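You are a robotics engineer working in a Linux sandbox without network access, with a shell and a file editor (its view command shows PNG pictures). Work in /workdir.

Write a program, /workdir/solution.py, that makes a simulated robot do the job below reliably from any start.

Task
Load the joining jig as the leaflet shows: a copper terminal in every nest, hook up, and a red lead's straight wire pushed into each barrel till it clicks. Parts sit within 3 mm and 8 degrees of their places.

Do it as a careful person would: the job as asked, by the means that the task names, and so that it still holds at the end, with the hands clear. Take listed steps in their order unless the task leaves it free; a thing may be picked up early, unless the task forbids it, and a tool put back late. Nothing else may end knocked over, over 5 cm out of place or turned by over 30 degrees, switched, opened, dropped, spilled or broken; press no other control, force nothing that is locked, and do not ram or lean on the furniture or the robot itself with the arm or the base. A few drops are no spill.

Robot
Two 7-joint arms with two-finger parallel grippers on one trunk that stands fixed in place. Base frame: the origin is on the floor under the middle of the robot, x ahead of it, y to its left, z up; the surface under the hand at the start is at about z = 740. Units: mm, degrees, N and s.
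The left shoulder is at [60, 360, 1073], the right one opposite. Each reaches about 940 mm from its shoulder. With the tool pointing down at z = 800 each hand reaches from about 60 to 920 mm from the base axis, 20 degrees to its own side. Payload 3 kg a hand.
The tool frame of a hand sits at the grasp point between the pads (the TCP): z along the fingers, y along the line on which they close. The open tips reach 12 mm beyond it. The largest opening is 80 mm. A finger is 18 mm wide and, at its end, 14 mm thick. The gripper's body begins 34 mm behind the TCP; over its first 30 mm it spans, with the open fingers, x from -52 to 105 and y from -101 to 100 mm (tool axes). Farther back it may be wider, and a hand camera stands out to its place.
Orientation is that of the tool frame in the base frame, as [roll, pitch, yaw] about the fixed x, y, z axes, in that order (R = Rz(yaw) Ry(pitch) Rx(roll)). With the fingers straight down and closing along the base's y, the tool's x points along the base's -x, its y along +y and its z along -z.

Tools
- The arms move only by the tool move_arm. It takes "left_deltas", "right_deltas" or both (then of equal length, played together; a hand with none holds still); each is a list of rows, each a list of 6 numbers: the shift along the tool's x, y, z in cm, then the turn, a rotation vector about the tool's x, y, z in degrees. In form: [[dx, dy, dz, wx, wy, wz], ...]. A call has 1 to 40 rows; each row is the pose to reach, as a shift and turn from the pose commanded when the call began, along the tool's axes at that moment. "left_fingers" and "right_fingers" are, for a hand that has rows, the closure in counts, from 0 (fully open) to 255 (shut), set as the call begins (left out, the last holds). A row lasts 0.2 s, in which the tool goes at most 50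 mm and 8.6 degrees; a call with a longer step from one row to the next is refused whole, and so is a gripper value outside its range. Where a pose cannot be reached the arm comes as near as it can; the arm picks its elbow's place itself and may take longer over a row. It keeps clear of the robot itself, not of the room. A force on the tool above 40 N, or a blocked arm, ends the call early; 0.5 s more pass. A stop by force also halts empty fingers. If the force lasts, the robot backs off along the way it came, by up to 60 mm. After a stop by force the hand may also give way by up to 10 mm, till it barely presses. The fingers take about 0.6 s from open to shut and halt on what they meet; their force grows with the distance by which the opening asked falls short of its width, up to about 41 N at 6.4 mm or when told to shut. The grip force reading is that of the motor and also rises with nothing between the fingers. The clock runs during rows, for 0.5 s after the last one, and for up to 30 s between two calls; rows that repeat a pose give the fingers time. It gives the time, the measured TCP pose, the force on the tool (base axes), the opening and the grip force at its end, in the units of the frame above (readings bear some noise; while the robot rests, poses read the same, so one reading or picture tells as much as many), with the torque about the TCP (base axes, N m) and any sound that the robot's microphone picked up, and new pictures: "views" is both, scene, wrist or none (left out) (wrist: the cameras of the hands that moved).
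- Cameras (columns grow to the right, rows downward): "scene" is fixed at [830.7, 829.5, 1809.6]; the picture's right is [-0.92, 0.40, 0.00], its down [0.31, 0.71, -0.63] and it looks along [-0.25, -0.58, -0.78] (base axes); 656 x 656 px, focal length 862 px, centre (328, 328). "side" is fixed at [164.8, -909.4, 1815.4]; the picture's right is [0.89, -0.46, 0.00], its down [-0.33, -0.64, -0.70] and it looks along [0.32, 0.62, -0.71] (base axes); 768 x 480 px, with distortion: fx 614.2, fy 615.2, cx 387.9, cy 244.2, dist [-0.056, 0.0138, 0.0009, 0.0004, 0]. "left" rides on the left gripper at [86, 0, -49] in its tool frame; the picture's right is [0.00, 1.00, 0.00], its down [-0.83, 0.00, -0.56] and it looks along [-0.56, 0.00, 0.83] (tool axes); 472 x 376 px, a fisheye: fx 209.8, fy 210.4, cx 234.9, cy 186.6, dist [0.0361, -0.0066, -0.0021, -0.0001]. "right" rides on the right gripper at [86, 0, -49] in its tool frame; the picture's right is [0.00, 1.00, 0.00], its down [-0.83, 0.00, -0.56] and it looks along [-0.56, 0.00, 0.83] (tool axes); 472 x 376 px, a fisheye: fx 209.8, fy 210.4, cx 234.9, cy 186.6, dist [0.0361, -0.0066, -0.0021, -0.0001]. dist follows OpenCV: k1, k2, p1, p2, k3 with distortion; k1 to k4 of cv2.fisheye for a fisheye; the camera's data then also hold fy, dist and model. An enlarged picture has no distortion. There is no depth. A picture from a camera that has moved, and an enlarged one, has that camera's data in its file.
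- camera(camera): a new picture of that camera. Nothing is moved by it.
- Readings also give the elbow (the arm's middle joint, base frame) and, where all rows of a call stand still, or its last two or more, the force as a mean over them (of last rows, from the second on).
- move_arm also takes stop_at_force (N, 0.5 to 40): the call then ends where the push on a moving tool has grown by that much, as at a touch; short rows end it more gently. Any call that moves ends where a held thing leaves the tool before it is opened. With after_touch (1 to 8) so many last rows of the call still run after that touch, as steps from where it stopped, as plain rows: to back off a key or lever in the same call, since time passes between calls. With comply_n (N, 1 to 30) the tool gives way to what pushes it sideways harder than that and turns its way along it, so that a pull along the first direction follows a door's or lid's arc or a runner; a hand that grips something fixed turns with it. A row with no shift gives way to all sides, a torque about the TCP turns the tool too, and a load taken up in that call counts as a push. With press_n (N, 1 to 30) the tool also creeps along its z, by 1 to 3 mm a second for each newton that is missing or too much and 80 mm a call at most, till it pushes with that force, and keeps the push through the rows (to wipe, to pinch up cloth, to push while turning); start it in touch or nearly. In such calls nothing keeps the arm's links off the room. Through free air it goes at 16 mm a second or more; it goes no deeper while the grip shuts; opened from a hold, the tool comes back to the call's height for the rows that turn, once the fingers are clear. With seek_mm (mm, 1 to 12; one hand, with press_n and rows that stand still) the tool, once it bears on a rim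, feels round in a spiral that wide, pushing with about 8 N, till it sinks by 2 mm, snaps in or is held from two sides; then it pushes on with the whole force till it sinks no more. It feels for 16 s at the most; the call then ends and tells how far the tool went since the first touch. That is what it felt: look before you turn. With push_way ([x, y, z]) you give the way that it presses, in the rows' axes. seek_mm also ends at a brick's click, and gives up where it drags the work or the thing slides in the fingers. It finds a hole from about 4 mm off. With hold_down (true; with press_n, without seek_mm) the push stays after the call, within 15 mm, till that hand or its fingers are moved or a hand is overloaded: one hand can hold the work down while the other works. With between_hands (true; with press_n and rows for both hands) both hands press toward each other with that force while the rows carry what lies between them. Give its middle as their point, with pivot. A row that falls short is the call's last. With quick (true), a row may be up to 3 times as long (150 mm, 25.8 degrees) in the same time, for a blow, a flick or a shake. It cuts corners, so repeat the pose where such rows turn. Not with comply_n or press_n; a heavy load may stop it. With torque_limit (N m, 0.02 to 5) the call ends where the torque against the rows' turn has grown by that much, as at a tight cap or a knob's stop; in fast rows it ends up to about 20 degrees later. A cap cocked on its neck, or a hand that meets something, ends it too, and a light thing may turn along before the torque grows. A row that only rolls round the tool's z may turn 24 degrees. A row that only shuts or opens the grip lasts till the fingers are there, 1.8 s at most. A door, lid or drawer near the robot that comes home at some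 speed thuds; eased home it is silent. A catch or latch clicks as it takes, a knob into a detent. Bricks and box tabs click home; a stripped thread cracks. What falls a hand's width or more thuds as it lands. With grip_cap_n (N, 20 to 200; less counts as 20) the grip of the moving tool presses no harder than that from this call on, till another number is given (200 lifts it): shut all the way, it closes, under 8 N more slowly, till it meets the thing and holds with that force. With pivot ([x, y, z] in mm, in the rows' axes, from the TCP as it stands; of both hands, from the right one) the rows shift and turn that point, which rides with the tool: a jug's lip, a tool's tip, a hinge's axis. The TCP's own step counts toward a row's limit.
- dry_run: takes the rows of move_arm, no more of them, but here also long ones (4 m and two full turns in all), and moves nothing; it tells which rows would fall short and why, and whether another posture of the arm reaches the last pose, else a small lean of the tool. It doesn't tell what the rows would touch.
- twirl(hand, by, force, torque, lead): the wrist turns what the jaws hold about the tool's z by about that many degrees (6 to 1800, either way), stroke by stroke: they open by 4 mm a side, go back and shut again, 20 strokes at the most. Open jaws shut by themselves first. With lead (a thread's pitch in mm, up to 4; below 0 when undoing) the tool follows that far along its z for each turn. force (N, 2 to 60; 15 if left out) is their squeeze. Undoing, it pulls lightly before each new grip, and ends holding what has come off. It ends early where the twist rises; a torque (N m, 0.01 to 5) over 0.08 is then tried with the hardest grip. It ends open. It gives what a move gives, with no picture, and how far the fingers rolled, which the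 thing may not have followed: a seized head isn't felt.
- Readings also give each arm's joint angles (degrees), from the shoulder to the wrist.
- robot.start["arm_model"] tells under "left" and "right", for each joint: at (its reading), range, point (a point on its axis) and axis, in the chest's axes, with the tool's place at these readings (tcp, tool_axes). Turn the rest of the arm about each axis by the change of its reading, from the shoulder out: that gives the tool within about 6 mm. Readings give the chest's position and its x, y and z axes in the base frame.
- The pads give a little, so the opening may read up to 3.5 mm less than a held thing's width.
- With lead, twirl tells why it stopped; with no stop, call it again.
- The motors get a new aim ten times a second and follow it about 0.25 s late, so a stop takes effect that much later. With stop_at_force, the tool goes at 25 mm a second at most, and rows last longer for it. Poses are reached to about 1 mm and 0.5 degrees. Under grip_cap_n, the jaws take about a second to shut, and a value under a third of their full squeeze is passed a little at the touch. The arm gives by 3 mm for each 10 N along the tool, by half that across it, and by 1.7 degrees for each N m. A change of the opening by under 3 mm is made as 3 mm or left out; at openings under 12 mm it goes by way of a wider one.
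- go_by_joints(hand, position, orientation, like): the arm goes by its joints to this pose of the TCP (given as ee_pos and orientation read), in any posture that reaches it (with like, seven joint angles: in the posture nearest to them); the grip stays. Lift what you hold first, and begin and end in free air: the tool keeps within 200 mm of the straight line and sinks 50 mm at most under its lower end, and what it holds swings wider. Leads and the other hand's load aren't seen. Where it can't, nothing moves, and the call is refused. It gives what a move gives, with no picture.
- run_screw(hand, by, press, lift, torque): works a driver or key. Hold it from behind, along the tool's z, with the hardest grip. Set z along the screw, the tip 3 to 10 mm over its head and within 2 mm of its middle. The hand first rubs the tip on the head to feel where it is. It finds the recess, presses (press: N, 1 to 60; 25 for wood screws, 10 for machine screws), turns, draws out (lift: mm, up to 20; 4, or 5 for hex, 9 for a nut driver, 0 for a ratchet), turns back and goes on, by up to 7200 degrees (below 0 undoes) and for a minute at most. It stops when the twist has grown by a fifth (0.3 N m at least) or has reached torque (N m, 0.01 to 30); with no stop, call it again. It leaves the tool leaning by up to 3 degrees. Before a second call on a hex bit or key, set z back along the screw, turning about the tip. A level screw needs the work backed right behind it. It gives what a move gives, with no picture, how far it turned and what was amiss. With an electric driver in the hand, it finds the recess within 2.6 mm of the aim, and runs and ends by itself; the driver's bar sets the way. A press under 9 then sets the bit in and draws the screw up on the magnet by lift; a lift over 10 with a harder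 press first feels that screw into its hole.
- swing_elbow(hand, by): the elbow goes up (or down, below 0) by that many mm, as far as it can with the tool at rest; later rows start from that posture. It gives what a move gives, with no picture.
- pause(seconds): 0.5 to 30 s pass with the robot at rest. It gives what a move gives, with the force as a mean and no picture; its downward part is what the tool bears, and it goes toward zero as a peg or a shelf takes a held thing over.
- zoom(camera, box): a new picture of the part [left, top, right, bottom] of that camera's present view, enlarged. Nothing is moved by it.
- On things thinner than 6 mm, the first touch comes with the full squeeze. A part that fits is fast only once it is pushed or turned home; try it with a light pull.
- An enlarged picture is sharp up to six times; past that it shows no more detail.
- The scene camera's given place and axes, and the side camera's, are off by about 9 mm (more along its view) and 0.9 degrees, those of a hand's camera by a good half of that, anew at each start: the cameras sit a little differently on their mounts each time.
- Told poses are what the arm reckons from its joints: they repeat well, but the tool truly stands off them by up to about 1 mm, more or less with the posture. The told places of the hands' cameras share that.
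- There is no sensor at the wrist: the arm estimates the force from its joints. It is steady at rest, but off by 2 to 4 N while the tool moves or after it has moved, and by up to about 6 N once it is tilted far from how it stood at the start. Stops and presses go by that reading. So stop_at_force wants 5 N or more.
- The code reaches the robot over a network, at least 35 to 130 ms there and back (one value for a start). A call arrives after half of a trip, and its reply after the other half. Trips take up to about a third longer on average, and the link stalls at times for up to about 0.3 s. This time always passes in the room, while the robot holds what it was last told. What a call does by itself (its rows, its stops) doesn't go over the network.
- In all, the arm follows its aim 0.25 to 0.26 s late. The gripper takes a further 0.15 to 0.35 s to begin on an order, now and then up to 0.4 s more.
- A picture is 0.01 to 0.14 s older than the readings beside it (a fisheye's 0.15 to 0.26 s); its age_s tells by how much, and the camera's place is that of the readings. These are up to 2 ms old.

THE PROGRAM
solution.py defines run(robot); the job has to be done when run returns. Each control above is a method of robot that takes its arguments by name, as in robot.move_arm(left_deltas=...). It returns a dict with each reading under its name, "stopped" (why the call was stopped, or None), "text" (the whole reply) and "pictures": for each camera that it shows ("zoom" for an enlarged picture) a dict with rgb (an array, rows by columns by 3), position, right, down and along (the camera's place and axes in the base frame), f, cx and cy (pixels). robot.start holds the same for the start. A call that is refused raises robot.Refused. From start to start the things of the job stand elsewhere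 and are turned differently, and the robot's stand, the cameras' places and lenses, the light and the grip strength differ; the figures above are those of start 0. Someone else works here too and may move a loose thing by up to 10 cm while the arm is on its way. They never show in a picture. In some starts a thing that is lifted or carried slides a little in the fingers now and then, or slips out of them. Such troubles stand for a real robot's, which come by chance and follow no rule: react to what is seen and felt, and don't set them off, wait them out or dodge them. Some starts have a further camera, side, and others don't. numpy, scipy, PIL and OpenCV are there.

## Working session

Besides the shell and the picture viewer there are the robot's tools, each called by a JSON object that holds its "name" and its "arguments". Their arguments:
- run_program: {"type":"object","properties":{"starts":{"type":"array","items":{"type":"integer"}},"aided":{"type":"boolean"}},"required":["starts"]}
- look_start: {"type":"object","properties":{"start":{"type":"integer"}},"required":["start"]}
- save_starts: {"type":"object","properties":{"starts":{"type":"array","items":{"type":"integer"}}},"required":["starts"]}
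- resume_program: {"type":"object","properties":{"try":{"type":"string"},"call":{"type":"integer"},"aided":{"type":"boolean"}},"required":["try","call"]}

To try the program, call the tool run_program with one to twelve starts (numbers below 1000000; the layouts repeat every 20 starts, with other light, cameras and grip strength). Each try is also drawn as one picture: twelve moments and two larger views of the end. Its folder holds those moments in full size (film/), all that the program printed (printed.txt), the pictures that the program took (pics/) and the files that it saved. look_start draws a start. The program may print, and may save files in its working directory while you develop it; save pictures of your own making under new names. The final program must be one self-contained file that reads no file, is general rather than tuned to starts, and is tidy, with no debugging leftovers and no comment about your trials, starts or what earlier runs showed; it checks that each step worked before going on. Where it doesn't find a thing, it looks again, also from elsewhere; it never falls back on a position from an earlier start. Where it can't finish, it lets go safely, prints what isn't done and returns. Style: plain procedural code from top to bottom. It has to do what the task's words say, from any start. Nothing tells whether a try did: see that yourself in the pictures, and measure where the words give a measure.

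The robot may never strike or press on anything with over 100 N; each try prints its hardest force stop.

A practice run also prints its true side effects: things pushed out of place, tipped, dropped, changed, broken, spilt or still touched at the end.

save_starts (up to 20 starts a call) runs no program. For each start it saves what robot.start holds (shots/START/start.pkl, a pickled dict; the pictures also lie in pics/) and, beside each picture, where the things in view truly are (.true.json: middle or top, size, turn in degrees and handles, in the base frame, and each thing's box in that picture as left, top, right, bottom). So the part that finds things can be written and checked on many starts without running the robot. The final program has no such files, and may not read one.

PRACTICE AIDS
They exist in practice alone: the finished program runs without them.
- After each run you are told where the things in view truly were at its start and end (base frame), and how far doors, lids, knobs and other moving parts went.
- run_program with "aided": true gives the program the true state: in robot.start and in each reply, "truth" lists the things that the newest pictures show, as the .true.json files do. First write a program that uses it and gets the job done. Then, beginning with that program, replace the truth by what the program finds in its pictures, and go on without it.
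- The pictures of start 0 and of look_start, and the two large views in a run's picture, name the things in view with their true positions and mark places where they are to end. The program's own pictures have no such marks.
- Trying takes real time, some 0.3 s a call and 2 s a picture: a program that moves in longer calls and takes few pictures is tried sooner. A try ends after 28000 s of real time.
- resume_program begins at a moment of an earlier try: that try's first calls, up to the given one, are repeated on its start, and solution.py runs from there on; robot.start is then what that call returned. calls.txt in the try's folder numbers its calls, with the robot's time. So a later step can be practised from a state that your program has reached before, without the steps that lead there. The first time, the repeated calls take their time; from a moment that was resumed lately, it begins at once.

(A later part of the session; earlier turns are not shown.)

```bash
cd /workdir && sed -n 900,1330p solution.py
```

```text
    """How well the part's silhouette and its colour coincide, from 0 to 1.

    Faces that glare or mirror the ground lose their colour; they count in part if they differ from the ground.
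    """
    both = either = 0
    for view, hidden in sights:
        shown = silhouette(view, kind.body, T)
        near = grown(shown, 4 * pixels_per_mm(view, T[:3, 3])) & ~hidden
        if (near & ~shown).any():
            pale = view.cool < np.median(view.cool[near & ~shown]) - 0.1
            both += np.where(view.warm, 1, 0.7 * pale)[shown & near].sum()
            either += ((shown | view.warm) & near).sum()
    return both / max(either, 1)


def kind_by_colour(view, mask):
    """Whether the most strongly coloured pixels in the mask are copper or red; None if there are none."""
    mask = mask & view.warm
    if mask.sum() < 10:
        return None
    red, green, blue = view.rgb[mask & (view.cool <= np.median(view.cool[mask]))].mean(axis=0) + 1
    return TERMINAL if math.log(green / blue) > 0.335 * math.log(red / blue) else LEAD


def wire_evidence(sights, T):
    """How much speaks for a lead's wires being where this pose has them."""
    total = 0.0
    for view, hidden in sights:
        _, pixels, normals = outline(view, WIRE_GLINT, T, hidden)
        if len(pixels):
            scale = pixels_per_mm(view, T[:3, 3])
            inner, outer = (cv2.remap(view.dull, (pixels + side * scale * normals)[None].astype(np.float32), None,
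                                      cv2.INTER_LINEAR) for side in (-1.3, 1.3))
            total += (np.clip((outer - inner) / 0.2, -0.5, 1) - 0.3).sum() / scale
    return total


def with_wires(sights, T):
    """Of the poses that a sleeve's outline leaves open, the one that puts its wire and tail right."""
    sights = [(view, hidden | grown(silhouette(view, LEAD.body, T), 2)) for view, hidden in sights]
    options = [T @ pose(yaw=flip, roll=roll) for flip in (0, 180) for roll in range(-220, 41, 10)]
    return max(options, key=lambda option: wire_evidence(sights, option) + 2 * (abs(numbers(option)[5]) < 5))


def refine(S, sights, kind, T, layers=None):
    """Fit a part where it lies. On the jig it may lie at any height and slant, which takes two views to tell."""
    roll = 10 if kind.wires and layers is None else 0.5
    slack = (5, 5, 4, 15, 12, 25) if on_jig(S, kind, T) and len(sights) > 1 else (5, 5, 0.15, 15, 0.3, roll)
    return fit(sights, layers or layers_of(kind), T, levelled(T), slack, (3, 2, 1.5, 1, 0.7, 0.5))


def recognise(S, views, spot):
    """The part that the pictures show at the spot, or None."""
    sights = [(view, obstructions(S, view)) for view in views]
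    floors = {S.table} | ({S.jig[2, 3] + 3} if over_jig(S, spot, 25) else set())
    best = (0.55, None, None)
    for kind, floor, (view, hidden) in product(KINDS, floors, sights):
        middle = on_plane(views[0], project(views[0], spot)[0], floor + 6)
        if not over_jig(S, middle, -3 if floor == S.table else 8) == (floor > S.table):
            continue
        for guess in guesses(view, kind, hidden, middle, floor):
            T = refine(S, sights, kind, guess, layers_of(kind)[:1]).pose
            score = overlap(sights, kind, T) + 0.03 * (abs(numbers(T)[5]) < 20)
            score -= 0.2 * (kind_by_colour(view, silhouette(view, kind.body, T)) is not kind)
            if score > best[0]:
                best = (score, kind, T)
    score, kind, T = best
    if kind is None:
        return None
    found = refine(S, sights, kind, with_wires(sights, T) if kind.wires else T)
    if found.support < 0.35:
        return None
    return SimpleNamespace(kind=kind, pose=found.pose, relays=0, gauged=kind is TERMINAL)


def in_picture(view, points):
    pixels, depths = project(view, points)
    return depths.min() > 8 and ((pixels > 0) & (pixels < view.size[::-1])).all()


def coloured_share(view, mask):
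    return (mask & grown(view.warm, 1)).sum() / max(mask.sum(), 1)


def is_gone(view, hidden, kind, T):
    """Whether the picture shows the place of a part, without the part."""
    shown = silhouette(view, kind.body, T)
    visible = shown & ~hidden
    return (in_picture(view, apply(T, np.vstack(kind.body))) and visible.sum() > 0.7 * shown.sum()
            and coloured_share(view, visible) < 0.3)


def is_workable(spot):
    return spot[0] > NEAREST - 15 and norm(spot[:2]) < 1150


def strangers(S, view):
    """Forget the loose parts that are gone from the picture, and give the spots that show unlisted ones."""
    hidden = hand_mask(view) | parts_mask(view, held_parts(S, view), 3)
    if S.easel is not None:
        hidden |= grown(silhouette(view, EASEL, S.easel), 3)
    for part in [part for part in S.loose if is_gone(view, hidden, part.kind, part.pose)]:
        forget(S, part)
    listed = parts_mask(view, seated_parts(S) + [(part.kind, part.pose) for part in S.loose], 3)
    count, labels, stats, middles = cv2.connectedComponentsWithStats((view.warm & ~hidden & ~listed).astype(np.uint8))
    spots = []
    for k in range(1, count):
        spot = on_plane(view, middles[k], S.table + 6)
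        scale = pixels_per_mm(view, spot)
        if stats[k, 4] < 90 * scale ** 2 or stats[k, 2:4].max() > 130 * scale or not is_workable(spot):
            continue
        ring = grown(labels == k, 12 * scale) & ~view.warm & ~hidden
        on_ground = over_jig(S, spot, 15) or (view.cool[ring] > 0.15).sum() > 0.6 * ring.sum()
        if on_ground and all(norm(spot - other) > 20 for other in S.unknown):
            spots.append(spot)
    return spots


def forget(S, part):
    S.loose = [other for other in S.loose if other is not part]
    S.last_seen = part.pose[:3, 3]


def viewpoints(S, hand, spot, yaws, distances, pitches=(0, -15, -28)):
    """For each yaw, a free pose within reach that shows the spot, if there is one."""
    heights, points = np.maximum(height_map(S), S.table + PART_HEIGHT), hand_points(80)
    for yaw in yaws:
        for distance, pitch in product(distances, pitches):
            T = viewpoint(S, hand, spot, yaw, distance, pitch)
            if spare_reach(S, hand, T) > 10 and clearance(heights, points, T) > 12:
                yield T
                break


def examine(S, hand, spot):
    """Look closely at a spot from two sides and list the part that lies there."""
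    yaws = [yaw * SIDE[hand] for yaw in (-55, 15, -100, 55)]
    views = []
    for T in list(viewpoints(S, hand, spot, yaws, (190, 250, 330)))[:2]:
        travel(S, hand, T, opening=80)
        views.append(look_at(S, hand, spot, 55))
        blobs = [other for other in strangers(S, views[0]) if norm(other - spot) < 35]
        spot = min(blobs, key=lambda other: norm(other - spot), default=spot)
        if not blobs:
            return
    part = recognise(S, views, spot) if views else None
    if part is None:
        S.unknown.append(spot)
    elif not adopt(S, part):
        S.loose.append(part)


def gauge(S, part):
    """Measure a lead's roll from low behind its tail; from above, the glint on the wire misleads."""
    for hand in sorted(HANDS, key=lambda hand: hand != S.working):
        T = next(viewpoints(S, hand, part.pose[:3, 3], [numbers(part.pose)[3]], [150], (-30, -24)), None)
        if T is not None:
            travel(S, hand, T, opening=60)
            view = look_at(S, hand, apply(part.pose, (-10, 0, 0)), 40)
            found = refine(S, [(view, obstructions(S, view, part))], LEAD, part.pose)
            if found.support > 0.6:
                part.pose, part.gauged = found.pose @ pose(roll=-GLINT_ROLL), True
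            return


def adopt(S, part):
    """List a part as loaded if it sits in a station; a lead only if it has clicked in there."""
    for station in S.joined if part.kind is LEAD else range(len(STATIONS)):
        if is_near(part.pose, seat(S.jig, part.kind, station), *SEAT_TOLERANCE):
            S.loaded[part.kind.name].add(station)
            return True
    return False


def missing(S):
    """How many of the parts that the job needs are neither in the jig nor known to lie somewhere."""
    return sum(max(len(STATIONS) - len(S.loaded[kind.name]) - sum(part.kind is kind for part in S.loose), 0)
               for kind in KINDS)


def scan(S, hand, closely):
    """List the parts in the hand camera's wide view. Upright ones need no close look, unless it is asked for."""
    wide = look_wide(S, hand)
    doubtful = []
    for spot in strangers(S, wide):
        if any(norm(part.pose[:3, 3] - spot) < 12 for part in S.loose):
            continue
        part = None if closely else recognise(S, [look_at(S, hand, spot, 55)], spot)
        if part is not None and is_upright(S, part):
            part.pose, part.gauged = with_roll(part.pose, 0), True
            S.loose.append(part)
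        else:
            doubtful.append(spot)
    for spot in doubtful:
        examine(S, hand, spot)
    for spot in strangers(S, wide):
        examine(S, hand, spot)


def is_upright(S, part, tolerance=20):
    return abs(numbers(part.pose)[5]) < tolerance and not on_jig(S, part.kind, part.pose)


def survey(S, closely):
    """Look over the table, beginning where a part was last seen, till no part is missing."""
    S.unknown = []
    places = [(570, -290), (780, -270), (570, 290), (780, 270), (570, 0), (780, 0),
              (570, 520), (800, 520), (570, -520), (800, -520), (930, 330), (930, -330)]
    if S.last_seen is not None:
        places = sorted(places + [tuple(S.last_seen[:2])], key=lambda place: math.dist(place, S.last_seen[:2]))
    for yaw, (x, y) in product((0, -50), places):
        if missing(S) <= S.lost:
            break
        for hand in sorted(HANDS, key=lambda hand: -y * SIDE[hand] - 100 * (hand == S.working)):
            spot = np.array([max(x, 470), y, S.table])
            T = next(viewpoints(S, hand, spot, [yaw * SIDE[hand]], (330, 400)), None)
            if T is not None:
                travel(S, hand, T, opening=80)
                scan(S, hand, closely)
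                break
    S.lost, S.last_seen = missing(S), None


# ---------------------------------------------------------------- planning grasps and moves

# A hold is the point of a part that comes between the pads, how far the fingertips reach past it,
# and how high their lowest corner stays above the part's underside.
SEATING_HOLD = {'terminal': ((9.6, 0, 4.5), 2.5, 6.3), 'lead': ((0, 0, 0), 2.5, 3.9)}
CROSS_HOLDS = {'terminal': [((10.1, 0, 2), 3, 2.3), ((-12, 0, 0), 2.3, 2.3)],
               'lead': [((0, 0, 0), 3, 2.3), ((-8, 0, 0), 3, 2.3)]}
END_HOLD = {'terminal': ((0, 0, 1), 3.5, 2.3), 'lead': ((3.8, 0, 0), 3.5, 2.3)}
LENGTH = {'terminal': 40.8, 'lead': 59.5}
ROLL_TOLERANCE = 5.5
HOVER = 30.0
SHOVE_OPENING = 5.0
MOST_MISSES = 7


def grasp_of(kind, hold, turn=0, pitch=0, roll=0, gap=6.0):
    """A way of taking a part: the hand turned from its heading, leaning, and open by a gap on each side."""
    endwise = abs(turn) == 90
    askew = 0 if endwise else abs(wrapped(2 * turn)) / 2
    span = LENGTH[kind.name] if endwise else 12.5 / math.cos(math.radians(askew)) + 18 * math.tan(math.radians(askew))
    effort = (0.4 * askew + (0.15 + 0.01 * askew) * abs(pitch) + 0.6 * abs(roll) + (6 - gap)
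              + 3 * (abs(turn) > 90) + 14 * endwise)
    return SimpleNamespace(point=hold[0], depth=hold[1], low=hold[2], turn=turn, pitch=pitch, roll=roll,
                           endwise=endwise, opening=span + 2 * gap, shut=span if endwise else 12.0, effort=effort)


def seating_grasps(kind):
    return [grasp_of(kind, SEATING_HOLD[kind.name], 0, pitch, 0, gap) for pitch, gap in product((0, -10), (6, 3))]


def relay_grasps(kind):
    ways = list(product(CROSS_HOLDS[kind.name], (0, 180, 18, -18, 162, -162, 35, -35, 145, -145)))
    ways += product([END_HOLD[kind.name]], (90, -90))
    pitches = (0, -10, -17, -24, -32, 12, 24, 36, 45)
    return [grasp_of(kind, hold, turn, pitch, roll, gap)
            for (hold, turn), pitch, roll, gap in product(ways, pitches, (0, 7, -7), (6, 3))]


def grasp_pose(kind, T, grasp):
    """The pose of the hand for this grasp of a part that lies at T."""
    hand = pose(*apply(T, grasp.point), numbers(T)[3] + grasp.turn, grasp.pitch, grasp.roll)
    # Leaning fingers take the part with the lower corner of their pads.
    to_corner = np.interp(grasp.pitch, (-45, -25, -10, 10, 25, 45), (6.5, 4.5, 0, 0, -4.5, -6.5))
    hand = hand @ pose(to_corner, 0, TIP - grasp.depth)
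    tips = apply(hand, block((-9, 9), (-grasp.opening / 2 - 14, grasp.opening / 2 + 14), [-TIP]))
    underside = apply(T, np.vstack(kind.body))[:, 2].min()
    return raised(hand, max(underside + grasp.low - tips[:, 2].min(), 0))


def in_hand(T, grasp, hand):
    """The part's pose in the hand once the pads have swung it square and centred it."""
    x, y, z, yaw, pitch, roll = numbers(T @ pose(*grasp.point))
    across = math.degrees(math.atan2(hand[1, 1], hand[0, 1]))
    held = inv(hand) @ pose(x, y, z, across + 90 * round((yaw - across) / 90), pitch, roll)
    held[1, 3] = 0
    return held @ inv(pose(*grasp.point))


def bites(kind, grasp, held):
    """Whether the pads reach far enough past the hold to keep the part, and meet nothing else of it first."""
    ends = np.add(grasp.point, block(np.array([-0.5, 0.5]) * LENGTH[kind.name] * grasp.endwise, [0], [0]))
    x, y, z = corners(kind, held).T
    jutting = (abs(x) < 11) & (abs(y) > 8) & (z > -TIP - 1.5)
    return apply(held, ends)[:, 2].min() > -TIP + 0.7 and (grasp.endwise or not jutting.any())


def is_free(S, hand, T, opening, heights, spare=3.0):
    return (min(spare_reach(S, hand, T), spare_reach(S, hand, raised(T, HOVER))) > spare
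            and clearance(heights, hand_points(opening), T) > 0.4)


def take_pose(S, hand, part, grasp, heights):
    """Where the hand can take the part with this grasp, a little higher if the jig is in the way; or None."""
    lowest = grasp_pose(part.kind, part.pose, grasp)
    for lift in (0, 1, 2, 3, 4) if on_jig(S, part.kind, part.pose) else (0,):
        T = raised(lowest, lift)
        if (is_free(S, hand, T, grasp.opening, heights) and clearance(heights, hand_points(grasp.shut + 2), T) > 0
                and bites(part.kind, grasp, in_hand(part.pose, grasp, T))):
            return T
    return None


def roll_of(kind, T):
    """The roll that has to be undone; a lead's tail can only come round over the top."""
    return wrapped(numbers(T)[5], -90 if kind is LEAD else 0)


def is_ready(S, part):
    """Whether the part lies on the table as it has to lie in the jig."""
    return (part.gauged or part.relays > 2) and is_upright(S, part, ROLL_TOLERANCE)


def misses(S, T, angle=181, distance=30):
    """How many attempts near this pose have come to nothing."""
    return sum(is_near(T, other, distance, angle) for other in S.missed)


def bad_record(S, part, T):
    return 8 * part.relays + 6 * misses(S, T) + 6 * misses(S, T, distance=12) + 12 * misses(S, T, 15)


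def can_seat(S, hand, kind, station, held, heights):
    T = seat(S.jig_for[hand], kind, station) @ inv(held)
    return is_free(S, hand, T, 21, heights) and is_free(S, hand, T @ pose(-19 * (kind is LEAD)), 13, heights)


def fingers_fit(kind, held):
    """Whether the fingertips stay over a station's walls or rails, and short of its end, with the part so held."""
    x, _, z = apply(kind.seat @ inv(held), block((-9, 9), (-8.5, 8.5), (-TIP, 4 - TIP))).T
    wall, end = (6.5, 46.2) if kind is TERMINAL else (3.0, 0.0)
    return z.min() > wall - 1.8 and x.max() < end


def seating_hands(S, kind, station):
    """The hands that can put a part of this kind into the station."""
    heights, lying = height_map(S, fittings=False), pose()
    grips = [in_hand(lying, grasp, grasp_pose(kind, lying, grasp)) for grasp in seating_grasps(kind)]
    return [hand for hand in HANDS if any(can_seat(S, hand, kind, station, held, heights) for held in grips)]


def plan_seating(S, kind, station, hands):
    """The best way of taking a part straight to the station, or None."""
    options = []
    for part in [part for part in S.loose if part.kind is kind and is_ready(S, part)]:
        heights = height_map(S, part)
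        bare = height_map(S, part, fittings=False)
        for hand, grasp in product(hands, seating_grasps(kind)):
            T = take_pose(S, hand, part, grasp, heights)
            if (T is not None and misses(S, T, 15) < 3
                    and can_seat(S, hand, kind, station, in_hand(part.pose, grasp, T), bare)):
                # Parts that only this hand can reach go first.
                cost = (grasp.effort + bad_record(S, part, T) + 2 * (hand != S.working)
                        - 0.01 * norm(part.pose[:3, 3] - S.shoulder[OTHER[hand]]))
                options.append((cost, SimpleNamespace(hand=hand, part=part, grasp=grasp, station=station)))
    return min(options, key=lambda option: option[0])[1] if options else None


def levelling(kind, held):
    """The pitch and roll at which the hand sets its part down most nearly upright, and the roll that is left."""
    yaw, pitch, roll = *numbers(held)[3:5], roll_of(kind, held)
    cos, sin = math.cos(math.radians(yaw)), math.sin(math.radians(yaw))
    lean = np.clip(-sin * roll - cos * pitch, -30, 40)
    tilt = np.clip(sin * pitch - cos * roll, -7, 7) * (abs(sin) > 0.7 or abs(roll) < 25)
    return lean, tilt, roll + cos * tilt + sin * lean


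def find_spot(S, hand, held, receivers, y, heights):
    """The pose of the hand that sets its part down on the clear table before the jig, near y; or None."""
    spots = sorted(product((-125, -165, -205), range(-280, 281, 20)), key=lambda spot: abs(spot[1] - y) - spot[0])
    taken = [part.pose[:3, 3] for part in S.loose if part is not held.source] + S.unknown
    kind, next_grasp = held.kind, seating_grasps(held.kind)[0]
    fingertips = block((-9, 9), (-held.opening / 2 - 14, held.opening / 2 + 14), [-TIP])
    for heading in (0, 30, -30, 60, -60, 100, -100):
        T = pose(0, 0, 0, 0, *levelling(kind, held.pose)[:2])
        T = pose(yaw=numbers(S.jig)[3] + heading - numbers(T @ held.pose)[3]) @ T
        height = S.table + max(-corners(kind, T @ held.pose)[:, 2].min(), 1.0 - apply(T, fingertips)[:, 2].min())
        for spot in spots:
            place = apply(S.jig, (*spot, 0))
            goal = pose(*(place - (T @ held.pose)[:3, 3])[:2], height) @ T
            next_pose = grasp_pose(kind, resting(kind, levelled(goal @ held.pose), S.table), next_grasp)
            if (all(norm((other - place)[:2]) > 70 for other in taken)
                    and is_free(S, hand, goal, held.opening, heights, 15)
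                    and any(is_free(S, other, next_pose, 25, heights, 15) for other in receivers)):
                return goal
    return None


def holding(part, grasp, hand):
    """What the hand holds once it has shut at this pose."""
    return SimpleNamespace(kind=part.kind, source=part, pose=in_hand(part.pose, grasp, hand), opening=grasp.opening)


def plan_relay(S, parts, receivers, y):
    """The best way of bringing one of the parts to a clear spot, upright or more nearly so; or None."""
    options = []
    for part in parts:
        for grasp in relay_grasps(part.kind):
            T = pose(*apply(part.pose, grasp.point), numbers(part.pose)[3] + grasp.turn, grasp.pitch, grasp.roll)
            T = T @ pose(z=TIP - grasp.depth)
            _, tilt, left = levelling(part.kind, in_hand(part.pose, grasp, T))
            cost = grasp.effort + bad_record(S, part, T) + (25 + 0.6 * abs(left)) * (abs(left) > 3) + 0.2 * abs(tilt)
            options += [(cost + 2 * (hand != S.working), hand, part, grasp) for hand in HANDS]
    maps = {id(part): height_map(S, part) for part in parts}
    for _, hand, part, grasp in sorted(options, key=lambda option: option[0]):
        T = take_pose(S, hand, part, grasp, maps[id(part)])
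        if T is not None and find_spot(S, hand, holding(part, grasp, T), receivers, y, maps[id(part)]) is not None:
            return SimpleNamespace(hand=hand, part=part, grasp=grasp, station=None, receivers=receivers, y=y)
    return None


def highest(heights, T, xs, ys):
    """The greatest height on the map within a rectangle of the level frame T."""
    return -clearance(heights, np.mgrid[xs[0]:xs[1] + 1, ys[0]:ys[1] + 1, :1].reshape(3, -1).T, raised(T, -T[2, 3]))


def plan_shove(S, parts):
    """The best way of pushing one of the parts onto the clear table with the fingers shut, or None."""
    options, half = [], SHOVE_OPENING / 2 + 14
    for part in parts:
        heights = height_map(S, part)
        for heading, aside in product(range(0, 360, 45), range(-14, 15)):
            lane = pose(*part.pose[:3, 3], numbers(S.jig)[3] + heading) @ pose(y=aside)
            x, y, z = apply(inv(lane), corners(part.kind, part.pose)).T
            back = x.min() - half - 3
            run = next(run for run in range(25, 600, 5) if not over_jig(S, apply(lane, (run, 0, 0)), 15))
            level, beside = (highest(heights, lane, (back - half, run), (-w, w)) + 1 - lane[2, 3] for w in (9, 10))
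            catch = z[abs(y) < 7].max(initial=level) - level
            if catch < 1.5 or highest(heights, lane, (run, run + 55), (-30, 30)) > S.table + 1:
```

```bash
cd /workdir && sed -n 1330,1723p solution.py
```

```text
            if catch < 1.5 or highest(heights, lane, (run, run + 55), (-30, 30)) > S.table + 1:
                continue
            cost = (0.02 * run + 0.1 * abs(aside) + 0.1 * (beside - level) + lane[0, 0] - min(catch, 6)
                    + 5 * misses(S, lane, 15))
            for hand, turn in product(HANDS, (90, -90)):
                start, end = (lane @ pose(ahead, 0, level + TIP, turn) for ahead in (back, run - half))
                if all(is_free(S, hand, T, SHOVE_OPENING, heights, 10) for T in (start, end)):
                    options.append((cost + 0.5 * (hand != S.working),
                                    SimpleNamespace(hand=hand, part=part, grasp=None, lane=lane, start=start, end=end)))
    return min(options, key=lambda option: option[0])[1] if options else None


def plan_rescue(S, parts, receivers, y):
    """Carry one of the parts to a clear spot; push it there if it cannot be gripped, or if gripping keeps failing."""
    pushable = [part for part in parts if misses(S, part.pose) < MOST_MISSES]
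    if all(misses(S, part.pose) >= 3 for part in parts):
        return plan_shove(S, pushable) or plan_relay(S, parts, receivers, y)
    return plan_relay(S, parts, receivers, y) or plan_shove(S, pushable)


def plan_step(S, kind, station):
    """What to do next for the station: clear the jig, seat a part, or bring one within reach."""
    strays = [part for part in S.loose if on_jig(S, part.kind, part.pose) and misses(S, part.pose) < MOST_MISSES]
    plan = strays and plan_rescue(S, strays, HANDS, apply(inv(S.jig), strays[0].pose[:3, 3])[1])
    if plan:
        return plan
    hands = seating_hands(S, kind, station)
    parts = [part for part in S.loose if part.kind is kind]
    return hands and (plan_seating(S, kind, station, hands) or plan_rescue(S, parts, hands, STATIONS[station]))

# ---------------------------------------------------------------- taking and setting down

RELEASE_OPENING = 21.0
LEAD_RUN = 18.0


def sweep(S, hand, view):
    """Examine whatever the picture shows that was not known. True if there was anything."""
    spots = [spot for spot in strangers(S, view) if in_picture(view, spot + block((-8, 8), (-8, 8), [0]))]
    for spot in spots:
        examine(S, hand, spot)
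    return bool(spots)


def sight_part(S, hand, part):
    """From above the grasp, measure the part anew. False if things are not as they were."""
    view = look_at(S, hand, part.pose[:3, 3], 50)
    if sweep(S, hand, view) or not any(other is part for other in S.loose):
        return False
    sights = [(view, obstructions(S, view, part))]
    found = refine(S, sights, part.kind, part.pose)
    match = overlap(sights, part.kind, found.pose)
    # A part in shade may never show all of its outline, so less is asked each time that it is found here again.
    doubt = np.clip(misses(S, part.pose) - 1, 0, 2)
    if found.support < 0.6 - 0.12 * doubt or match < 0.65 - 0.05 * doubt:
        forget(S, part)
        return False
    roll = numbers(part.pose)[5]
    if part.kind is LEAD and abs(wrapped(numbers(found.pose)[5] - roll)) < 14:
        part.pose = with_roll(found.pose, roll)
    else:
        part.pose, part.gauged = found.pose, part.kind is TERMINAL
    return True


def take(S, plan):
    """Pick the planned part up; the grasp counts as missed till the part is put down. False to plan anew."""
    hand, part, grasp = plan.hand, plan.part, plan.grasp
    goal = take_pose(S, hand, part, grasp, height_map(S, part))
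    S.missed.append(goal)
    planned_roll = roll_of(part.kind, part.pose)
    travel(S, hand, raised(goal, HOVER), opening=grasp.opening)
    if not sight_part(S, hand, part):
        return False
    goal = take_pose(S, hand, part, grasp, height_map(S, part))
    if goal is None or (abs(roll_of(part.kind, part.pose) - planned_roll) > 4 if plan.station is None
                        else not is_ready(S, part)):
        return False
    height = descend(S, hand, goal, 17, 9, step=6)
    if 0.7 < height < 2:
        height = lower(S, hand, raised(goal, 0.3 - height), 9) + 0.3 - height
    forget(S, part)
    if height > 2:
        raise Trouble(f'the fingers met something beside a {part.kind.name}')
    move(S, hand, [], opening=0)
    if abs(width(S, hand) - grasp.shut) > 4.5:
        raise Trouble(f'the fingers did not close on a {part.kind.name}')
    S.held = holding(part, grasp, told(S, hand))
    S.held.width = width(S, hand)
    if part.kind is LEAD:
        withdraw(S, hand, part.pose)
    return True


def withdraw(S, hand, T):
    """If the wire of the lead that was taken at T is in a barrel, draw it out before the lead is lifted."""
    x, y, _ = apply(inv(S.jig) @ T, (33.3, 0, 0))
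    for station in S.loaded[TERMINAL.name]:
        if abs(y - STATIONS[station]) < 4 and 2 < x < 21 and abs(numbers(inv(S.jig) @ T)[3]) < 15:
            S.joined.discard(station)
            move(S, hand, [along(S.aim[hand], S.jig[:3, 0], -x - 8)], step=3)


def measure_held(S, view):
    """Measure how the part lies in the fingers. False if it cannot be made out."""
    kind, hand = S.held.kind, view.grip
    sights = [(view, silhouette(view, hand_shape(view.opening), hand) | parts_mask(view, seated_parts(S), 1))]
    start, pads = hand @ S.held.pose, hand @ pose(z=3 - TIP)
    reaches = (3, 2, 1.5, 1, 0.7, 0.5)
    found = fit(sights, layers_of(kind), start, pads, (2, 0.5, 1, 0.7, 12, 1), reaches)
    if found.support < 0.75:
        slips = [np.array([x, 0, 0, 0, pitch, 0.0]) for x, pitch in product((-6, 0, 6), (-40, -20, 0, 20, 40))]
        fits = [fit(sights, layers_of(kind), start, pads, (8, 0.5, 3, 0.7, 30, 1), reaches, slip) for slip in slips]
        found = max(fits + [found], key=lambda found: found.support)
    if found.support < 0.45:
        return False
    if norm(found.shift[:3]) < 4 and abs(found.shift[4]) < 3.5:
        # A small shift is taken to lie across the line of sight, as the picture says little about depth.
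        found = fit(sights, layers_of(kind), start, pads @ pose(pitch=34), (0.15, 0.3, 3, 0.2, 0.15, 0.3), reaches)
    S.held.pose = inv(hand) @ found.pose
    return True


def let_go(S, hand, opening):
    held, S.held = S.held, None
    S.last_seen = (told(S, hand) @ held.pose)[:3, 3]
    move(S, hand, [], opening=opening)
    move(S, hand, [raised(S.aim[hand], HOVER)], step=12)


def set_down(S, hand, receivers, y):
    """Lay the held part on a clear spot of the table, and list it there."""
    held = S.held
    for rest in range(5, -1, -1):
        goal = find_spot(S, hand, held, receivers, y, height_map(S))
        if goal is None:
            goal = find_spot(S, hand, held, HANDS, y, height_map(S))
        if goal is None:
            S.unknown = []
            raise Trouble(f'no clear spot was found for a {held.kind.name}')
        before = held.pose
        spot = (goal @ before)[:3, 3]
        travel(S, hand, raised(goal, HOVER + 8))
        view = look_at(S, hand, spot + (0, 0, 15), 55)
        seen = measure_held(S, view)
        blocked = [other for other in strangers(S, view) if norm(other - spot) < 55 and seen and rest]
        S.unknown += blocked
        if not blocked and is_near(held.pose, before, 3, 3):
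            break
    move(S, hand, [raised(goal, 6 if seen else 25)])
    lower(S, hand, raised(goal, -5), 6, step=2.5)
    lying = told(S, hand) @ held.pose
    let_go(S, hand, held.opening)
    part = SimpleNamespace(kind=held.kind, pose=resting(held.kind, levelled(lying), S.table),
                           relays=held.source.relays + 1, gauged=held.kind is TERMINAL or is_ready(S, held.source))
    if abs(numbers(lying)[5]) > 12 or not seen:
        examine(S, hand, lying[:3, 3])
    else:
        S.loose.append(part)
        sight_part(S, hand, part)


# ---------------------------------------------------------------- loading a station

def arrive(S, hand, station, back):
    """Bring the held part over its station and measure both. Gives the hand's pose that seats it, and the jig's."""
    kind, jig = S.held.kind, S.jig_for[hand]
    hover = raised(seat(jig, kind, station) @ pose(-back) @ inv(S.held.pose), 17)
    before = along(hover, jig[:3, 0], -APRON - apply(inv(jig), hover[:3, 3])[0])
    travel(S, hand, hover, via=[] if norm(S.aim[hand][:3, 3] - hover[:3, 3]) < 40 else [before])
    view = look_at(S, hand, apply(jig, (-5 - back / 2, STATIONS[station], 5)), 58)
    seen = measure_held(S, view)
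    if not seen or not fingers_fit(kind, S.held.pose) or abs(numbers(view.grip @ S.held.pose)[4]) > 12:
        raise Trouble(f'the {kind.name} has moved in the fingers')
    strays = [spot for spot in strangers(S, view) if over_jig(S, spot)]
    if any(abs(apply(inv(jig), spot)[1] - STATIONS[station]) < 45 for spot in strays):
        raise Trouble(f'something lies in the way at station {station + 1}')
    jig = local_jig(S, view, station)
    return seat(jig, kind, station) @ inv(S.held.pose), jig


def local_jig(S, view, station):
    """The jig's pose as the arm reckons it in its present posture."""
    narrow = (1, 1, 0.5, 0.3, 0.1, 0.1), (2, 1.5, 1.2)
    wide = (3, 3, 1, 0.5, 0.2, 0.2), (4, 3, 2, 1.5, 1.2)
    fits = []
    for slack, reaches in (narrow, wide):
        if not fits or fits[0].support < 0.9:
            fits.append(fit_jig(S, view, S.jig_for[view.hand], (0, STATIONS[station], 0), slack,
                                (JIG_BY_COLOUR, reaches), (JIG_BY_EDGES, (0.7, 0.5, 0.4))))
    found = fits[-1] if fits[-1].support > fits[0].support + 0.04 else fits[0]
    if found.support < 0.45:
        raise Trouble(f'station {station + 1} could not be made out')
    return found.pose


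def sits_right(S, view, jig, kind, station):
    """Whether the picture shows a part of this kind on its seat in the station."""
    place = seat(jig, kind, station)
    others = [(other, seat(jig, other, k)) for other in KINDS for k in S.loaded[other.name]
              if other is not kind or k != station]
    hidden = hand_mask(view) | parts_mask(view, others, 0.5)
    found = fit([(view, hidden)], layers_of(kind), place, place, (3, 1.5, 0.5, 5, 2.5, 5), (2.5, 1.5, 1, 0.7, 0.5))
    match = overlap([(view, hidden)], kind, found.pose)
    # A tilt shows most at the end where the parts meet.
    end = coloured_share(view, silhouette(view, kind.body[:1], found.pose) & ~hidden)
    return found.support > 0.5 and match > 0.6 and end > 0.75 and is_near(found.pose, place, *SEAT_TOLERANCE)


def confirm(S, hand, kind, station):
    """Look at a part that has just been let go, and list it as loaded."""
    S.loaded[kind.name].add(station)
    view = look_at(S, hand, seat(S.jig_for[hand], kind, station)[:3, 3], 55)
    if not sits_right(S, view, local_jig(S, view, station), kind, station):
        raise Trouble(f'the {kind.name} does not sit right in station {station + 1}')


def place_terminal(S, hand, station):
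    """Lower the terminal with its hook along the nest's end wall, and let go just before its thin strip bears."""
    for _ in range(3):
        home, jig = arrive(S, hand, station, 0)
        goal = raised(along(home, jig[:3, 0], 1.2), 1.5)
        height = descend(S, hand, goal, 7, 7, step=2)
        if height < 3:
            let_go(S, hand, RELEASE_OPENING)
            return confirm(S, hand, TERMINAL, station)
    raise Trouble(f'the terminal did not go down into nest {station + 1}')


def push_home(S, hand, home, way):
    """Push in small steps past the pose at which the lead is home, till it clicks. Ends with the push eased."""
    idle = force(S, hand) @ way
    for beyond in np.arange(0, 17, 1.5):
        if S.clicked:
            break
        move(S, hand, [along(home, way, beyond)], step=1.5)
        advance = (told(S, hand) - home)[:3, 3] @ way
        if advance > 5 or idle - force(S, hand) @ way > 31:
            break
    ahead = (S.aim[hand] - told(S, hand))[:3, 3] @ way
    move(S, hand, [along(S.aim[hand], way, 0.3 - ahead)], step=3)


def insert_lead(S, hand, station):
    """Lay the lead between the rails, slide its wire into the barrel and push till it clicks."""
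    for _ in range(3):
        home, jig = arrive(S, hand, station, LEAD_RUN)
        way = jig[:3, 0]
        height = descend(S, hand, raised(along(home, way, -LEAD_RUN), -2), 10, 8) - 2
        S.clicked = False
        if height < 5.5:
            home = raised(home, height - 0.3)
            start = along(home, way, -LEAD_RUN)
            if move(S, hand, [start, along(home, way, -4)], step=3, stop_at_force=14):
                push_home(S, hand, home, way)
            if S.clicked:
                S.joined.add(station)
                let_go(S, hand, RELEASE_OPENING)
                return confirm(S, hand, LEAD, station)
            move(S, hand, [raised(start, 0.3)], step=5, stop_at_force=25)
    raise Trouble(f'the lead did not click into barrel {station + 1}')


def inspect(S, station):
    """Look at a station from the side, and strike out the parts that do not sit right."""
    kinds = [kind for kind in KINDS if station in S.loaded[kind.name]]
    for hand in sorted(HANDS, key=lambda hand: hand != S.working) if kinds else ():
        spot = apply(S.jig_for[hand], (0, STATIONS[station], 5))
        T = next(viewpoints(S, hand, spot, [-20 * SIDE[hand]], [170]), None)
        if T is not None:
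            travel(S, hand, T, opening=80)
            view = look_at(S, hand, spot, 62)
            jig = local_jig(S, view, station)
            for kind in kinds:
                if not sits_right(S, view, jig, kind, station):
                    S.loaded[kind.name].remove(station)
                    S.last_seen = spot
            return


def inspect_near(S, place):
    """Inspect the stations that may have been disturbed at this place."""
    for station, y in enumerate(STATIONS):
        if over_jig(S, place, 60) and abs(apply(inv(S.jig), place)[1] - y) < 70:
            inspect(S, station)


def shove(S, plan):
    """Push a part along its lane, gently, and leave it to be found anew."""
    hand = plan.hand
    start, end = (S.jig_for[hand] @ inv(S.jig) @ T for T in (plan.start, plan.end))
    S.missed.append(plan.lane)
    travel(S, hand, raised(start, HOVER), opening=SHOVE_OPENING)
    forget(S, plan.part)
    if descend(S, hand, start, 17, 8) < 2 and not move(S, hand, [end], step=4, stop_at_force=9):
        move(S, hand, [along(S.aim[hand], plan.lane[:3, 0], -3)], step=3)
    move(S, hand, [raised(S.aim[hand], HOVER)], step=12)
    inspect_near(S, plan.part.pose[:3, 3])


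# ---------------------------------------------------------------- the job

ORDER = [(TERMINAL, 0), (LEAD, 0), *product(KINDS, range(1, len(STATIONS)))]
ROUNDS, TRIES, STEPS, MOST_TROUBLES = 3, 7, 12, 45


def load(S, kind, station):
    """Get one part into one station, by as many steps as it takes."""
    for _ in range(STEPS):
        if missing(S) > S.lost:
            survey(S, closely=True)
        if station in S.loaded[kind.name] or (kind is LEAD and station not in S.loaded[TERMINAL.name]):
            return
        for part in S.loose:
            if part.kind is kind and not part.gauged and is_upright(S, part, 50):
                gauge(S, part)
        plan = plan_step(S, kind, station)
        if not plan:
            return
        if plan.grasp is None:
            shove(S, plan)
            continue
        if not take(S, plan):
            continue
        if plan.station is None:
            set_down(S, plan.hand, plan.receivers, plan.y)
        elif kind is TERMINAL:
            place_terminal(S, plan.hand, station)
        else:
            insert_lead(S, plan.hand, station)
        S.missed.pop()


def recover(S):
    """After a step that failed: empty the hand, and see again what is where on the jig."""
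    hand = S.working
    if hand is not None and S.aim[hand][2, 3] < S.table + 70:
        if S.held is None:
            move(S, hand, [], opening=max(width(S, hand) + 9, RELEASE_OPENING))
        move(S, hand, [raised(S.aim[hand], HOVER)], step=12)
    place = S.aim[hand][:3, 3] if S.held else S.last_seen
    y = apply(inv(S.jig), place)[1] if place is not None else 0
    if S.held:
        set_down(S, hand, HANDS, y)
    if hand is not None and is_wound_up(S, hand):
        park(S, hand)
    if place is not None:
        inspect_near(S, place)
    S.troubled = False


def persist(S, step, *arguments):
    """Try a step till it goes through, putting things in order after each trouble. False if it never does."""
    for _ in range(min(TRIES, MOST_TROUBLES - S.troubles)):
        try:
            if S.troubled:
                recover(S)
            step(S, *arguments)
            return True
        except Trouble as trouble:
            print(f'Trouble: {trouble}.')
            S.troubled, S.troubles = True, S.troubles + 1
    return False


def retire(S):
    """Leave the hands empty and clear of the work."""
    hand = S.working
    try:
        if S.held:
            lower(S, hand, raised(S.aim[hand], S.table - S.aim[hand][2, 3]), 6)
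            let_go(S, hand, S.held.opening)
        if hand is not None:
            park(S, hand)
    except Trouble as trouble:
        print(f'Trouble: {trouble}.')


def run(robot):
    S = begin(robot)
    if persist(S, park, 'right') and all(persist(S, calibrate, hand) for hand in HANDS):
        persist(S, survey, False)
        for _ in range(ROUNDS):
            for kind, station in ORDER:
                persist(S, load, kind, station)
            for station in reversed(range(len(STATIONS))):
                persist(S, inspect, station)
            if all(station in S.loaded[kind.name] for kind, station in ORDER):
                break
            S.lost, S.missed = 0, []
    retire(S)
    for kind in KINDS:
        empty = [station + 1 for station in range(len(STATIONS)) if station not in S.loaded[kind.name]]
        print(f'Not done: no {kind.name} seated in stations {empty}.' if empty else f'Every {kind.name} is seated.')
```

```bash
cd /workdir && cat dev/build.py && cat > dev/lint.py <<'EOF'
import ast, re, sys, builtins
src = open('solution.py').read()
tree = ast.parse(src)
top = set()
for n in tree.body:
    if isinstance(n, (ast.FunctionDef, ast.ClassDef)): top.add(n.name)
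    elif isinstance(n, ast.Assign):
        for t in n.targets:
            for m in ast.walk(t):
                if isinstance(m, ast.Name): top.add(m.id)
    elif isinstance(n, (ast.Import, ast.ImportFrom)):
        for a in n.names: top.add(a.asname or a.name)
loads = [m.id for m in ast.walk(tree) if isinstance(m, ast.Name) and isinstance(m.ctx, ast.Load)]
print('unused top:', sorted(t for t in top if t not in loads))
for f in [n for n in tree.body if isinstance(n, ast.FunctionDef)]:
    st = {m.id for m in ast.walk(f) if isinstance(m, ast.Name) and isinstance(m.ctx, ast.Store)}
    for g in ast.walk(f):
        if isinstance(g, (ast.FunctionDef, ast.Lambda)):
            st |= {a.arg for a in g.args.args + g.args.kwonlyargs}
            if g.args.vararg: st.add(g.args.vararg.arg)
            if g.args.kwarg: st.add(g.args.kwarg.arg)
            if isinstance(g, ast.FunctionDef) and g is not f: st.add(g.name)
        if isinstance(g, ast.ExceptHandler) and g.name: st.add(g.name)
    ld = {m.id for m in ast.walk(f) if isinstance(m, ast.Name) and isinstance(m.ctx, ast.Load)}
    u = st - ld - {'_'}
    und = ld - st - top - set(dir(builtins))
    if u or und: print(f.name, 'unused', u, 'undefined', und)
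attrs_l = {m.attr for m in ast.walk(tree) if isinstance(m, ast.Attribute) and isinstance(m.ctx, ast.Load)}
kw = {k.arg for m in ast.walk(tree) if isinstance(m, ast.Call) and getattr(m.func, 'id', '') == 'SimpleNamespace' for k in m.keywords}
print('unused fields:', kw - attrs_l)
lines = src.split('\n')
for i, l in enumerate(lines):
    if l.startswith('# -----') and not (lines[i-1] == '' and lines[i-2] == ''): print('spacing at', i+1, l)
    if l != l.rstrip(): print('trailing', i+1)
EOF
python3 dev/lint.py; cat dev/t4.py
```

```text
import sys, glob, re
# build.py [final] [extra.py]
final = 'final' in sys.argv
extra = [a for a in sys.argv[1:] if a.endswith('.py')]
src = ''.join(open(f).read() for f in sorted(glob.glob('/workdir/src/[0-9]*.py')))
if final:
    src = ''.join(l for l in src.splitlines(True) if '#DEV' not in l).rstrip() + '\n'
else:
    src += open('/workdir/src/dev.py').read()
    for e in extra: src += '\n' + open(e).read()
    src += '''
_run = run
def run(robot):
    try: _run(robot)
    except DevStop: print('DEV STOP')
    finally: dev_dump()
'''
open('/workdir/solution.py', 'w').write(src)
compile(src, 'solution.py', 'exec'); print(len(src.splitlines()), 'lines')
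unused top: []
unused fields: {'flat'}
spacing at 442 # ---------------------------------------------------------------- pictures
spacing at 1360 # ---------------------------------------------------------------- taking and setting down
# fault injection: drop held parts on purpose
import random as _random
DEV.max_troubles, DEV.max_calls = 30, 2200
_arrive = arrive
def arrive(S, hand, station, back):
    if not hasattr(DEV, 'rng'):
        DEV.rng = _random.Random(int(abs(S.jig[0, 3]) * 1000)); DEV.dropped = set()
        DEV.todo = {('terminal', k): m for k, m in zip(DEV.rng.sample(range(9), 3), ('tip', 'way', 'jig'))}
        DEV.todo.update({('lead', k): m for k, m in zip(DEV.rng.sample(range(9), 3), ('tip', 'way', 'jig'))})
    mode = DEV.todo.pop((S.held.kind.name, station), None)
    if mode:
        r = DEV.rng
        kind, jig = S.held.kind, S.jig_for[hand]
        if mode == 'tip':
            T = raised(S.aim[hand], 45)
            move(S, hand, [T])
            goals = [T @ pose(roll=r.choice((-14, 14)), pitch=r.uniform(-15, 0))]
            move(S, hand, goals)
        else:
            hover = raised(seat(jig, kind, station) @ pose(-back) @ inv(S.held.pose), 17)
            before = along(hover, jig[:3, 0], -95 - apply(inv(jig), hover[:3, 3])[0])
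            if mode == 'way':
                a, b = arm_numbers(S, hand, S.aim[hand])[0], arm_numbers(S, hand, before)[0]
                v = a + (b - a) * r.uniform(0.2, 0.9); v[2] = S.table + 48
                travel(S, hand, pose(*v))
            else:
                travel(S, hand, along(raised(hover, r.uniform(0, 8)), jig[:3, 0], -r.uniform(0, 50)), via=[before])
        dev_log('INJECT', mode, kind.name, numbers(told(S, hand) @ S.held.pose).round(0), loud=True)
        held = S.held; S.held = None
        move(S, hand, [], opening=30)
        S.held = held
        move(S, hand, [], opening=0)
    return _arrive(S, hand, station, back)
```

```bash
cd /workdir && for f in src/30_vision.py src/70_job.py; do head -c 120 $f | cat -A | head -3; done; python3 - <<'EOF'
for f in ('src/30_vision.py', 'src/70_job.py'):
    s = open(f).read()
    open(f, 'w').write('\n' + s)
EOF
python3 dev/build.py final && python3 dev/lint.py && cp solution.py final_candidate_1.py && md5sum solution.py
```

```text
$
# ---------------------------------------------------------------- pictures$
$
$
# ---------------------------------------------------------------- taking and setting down$
$
1725 lines
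unused top: []
unused fields: {'flat'}
b3b839d9807d13b706c17eb74f1eecd0  solution.py
```

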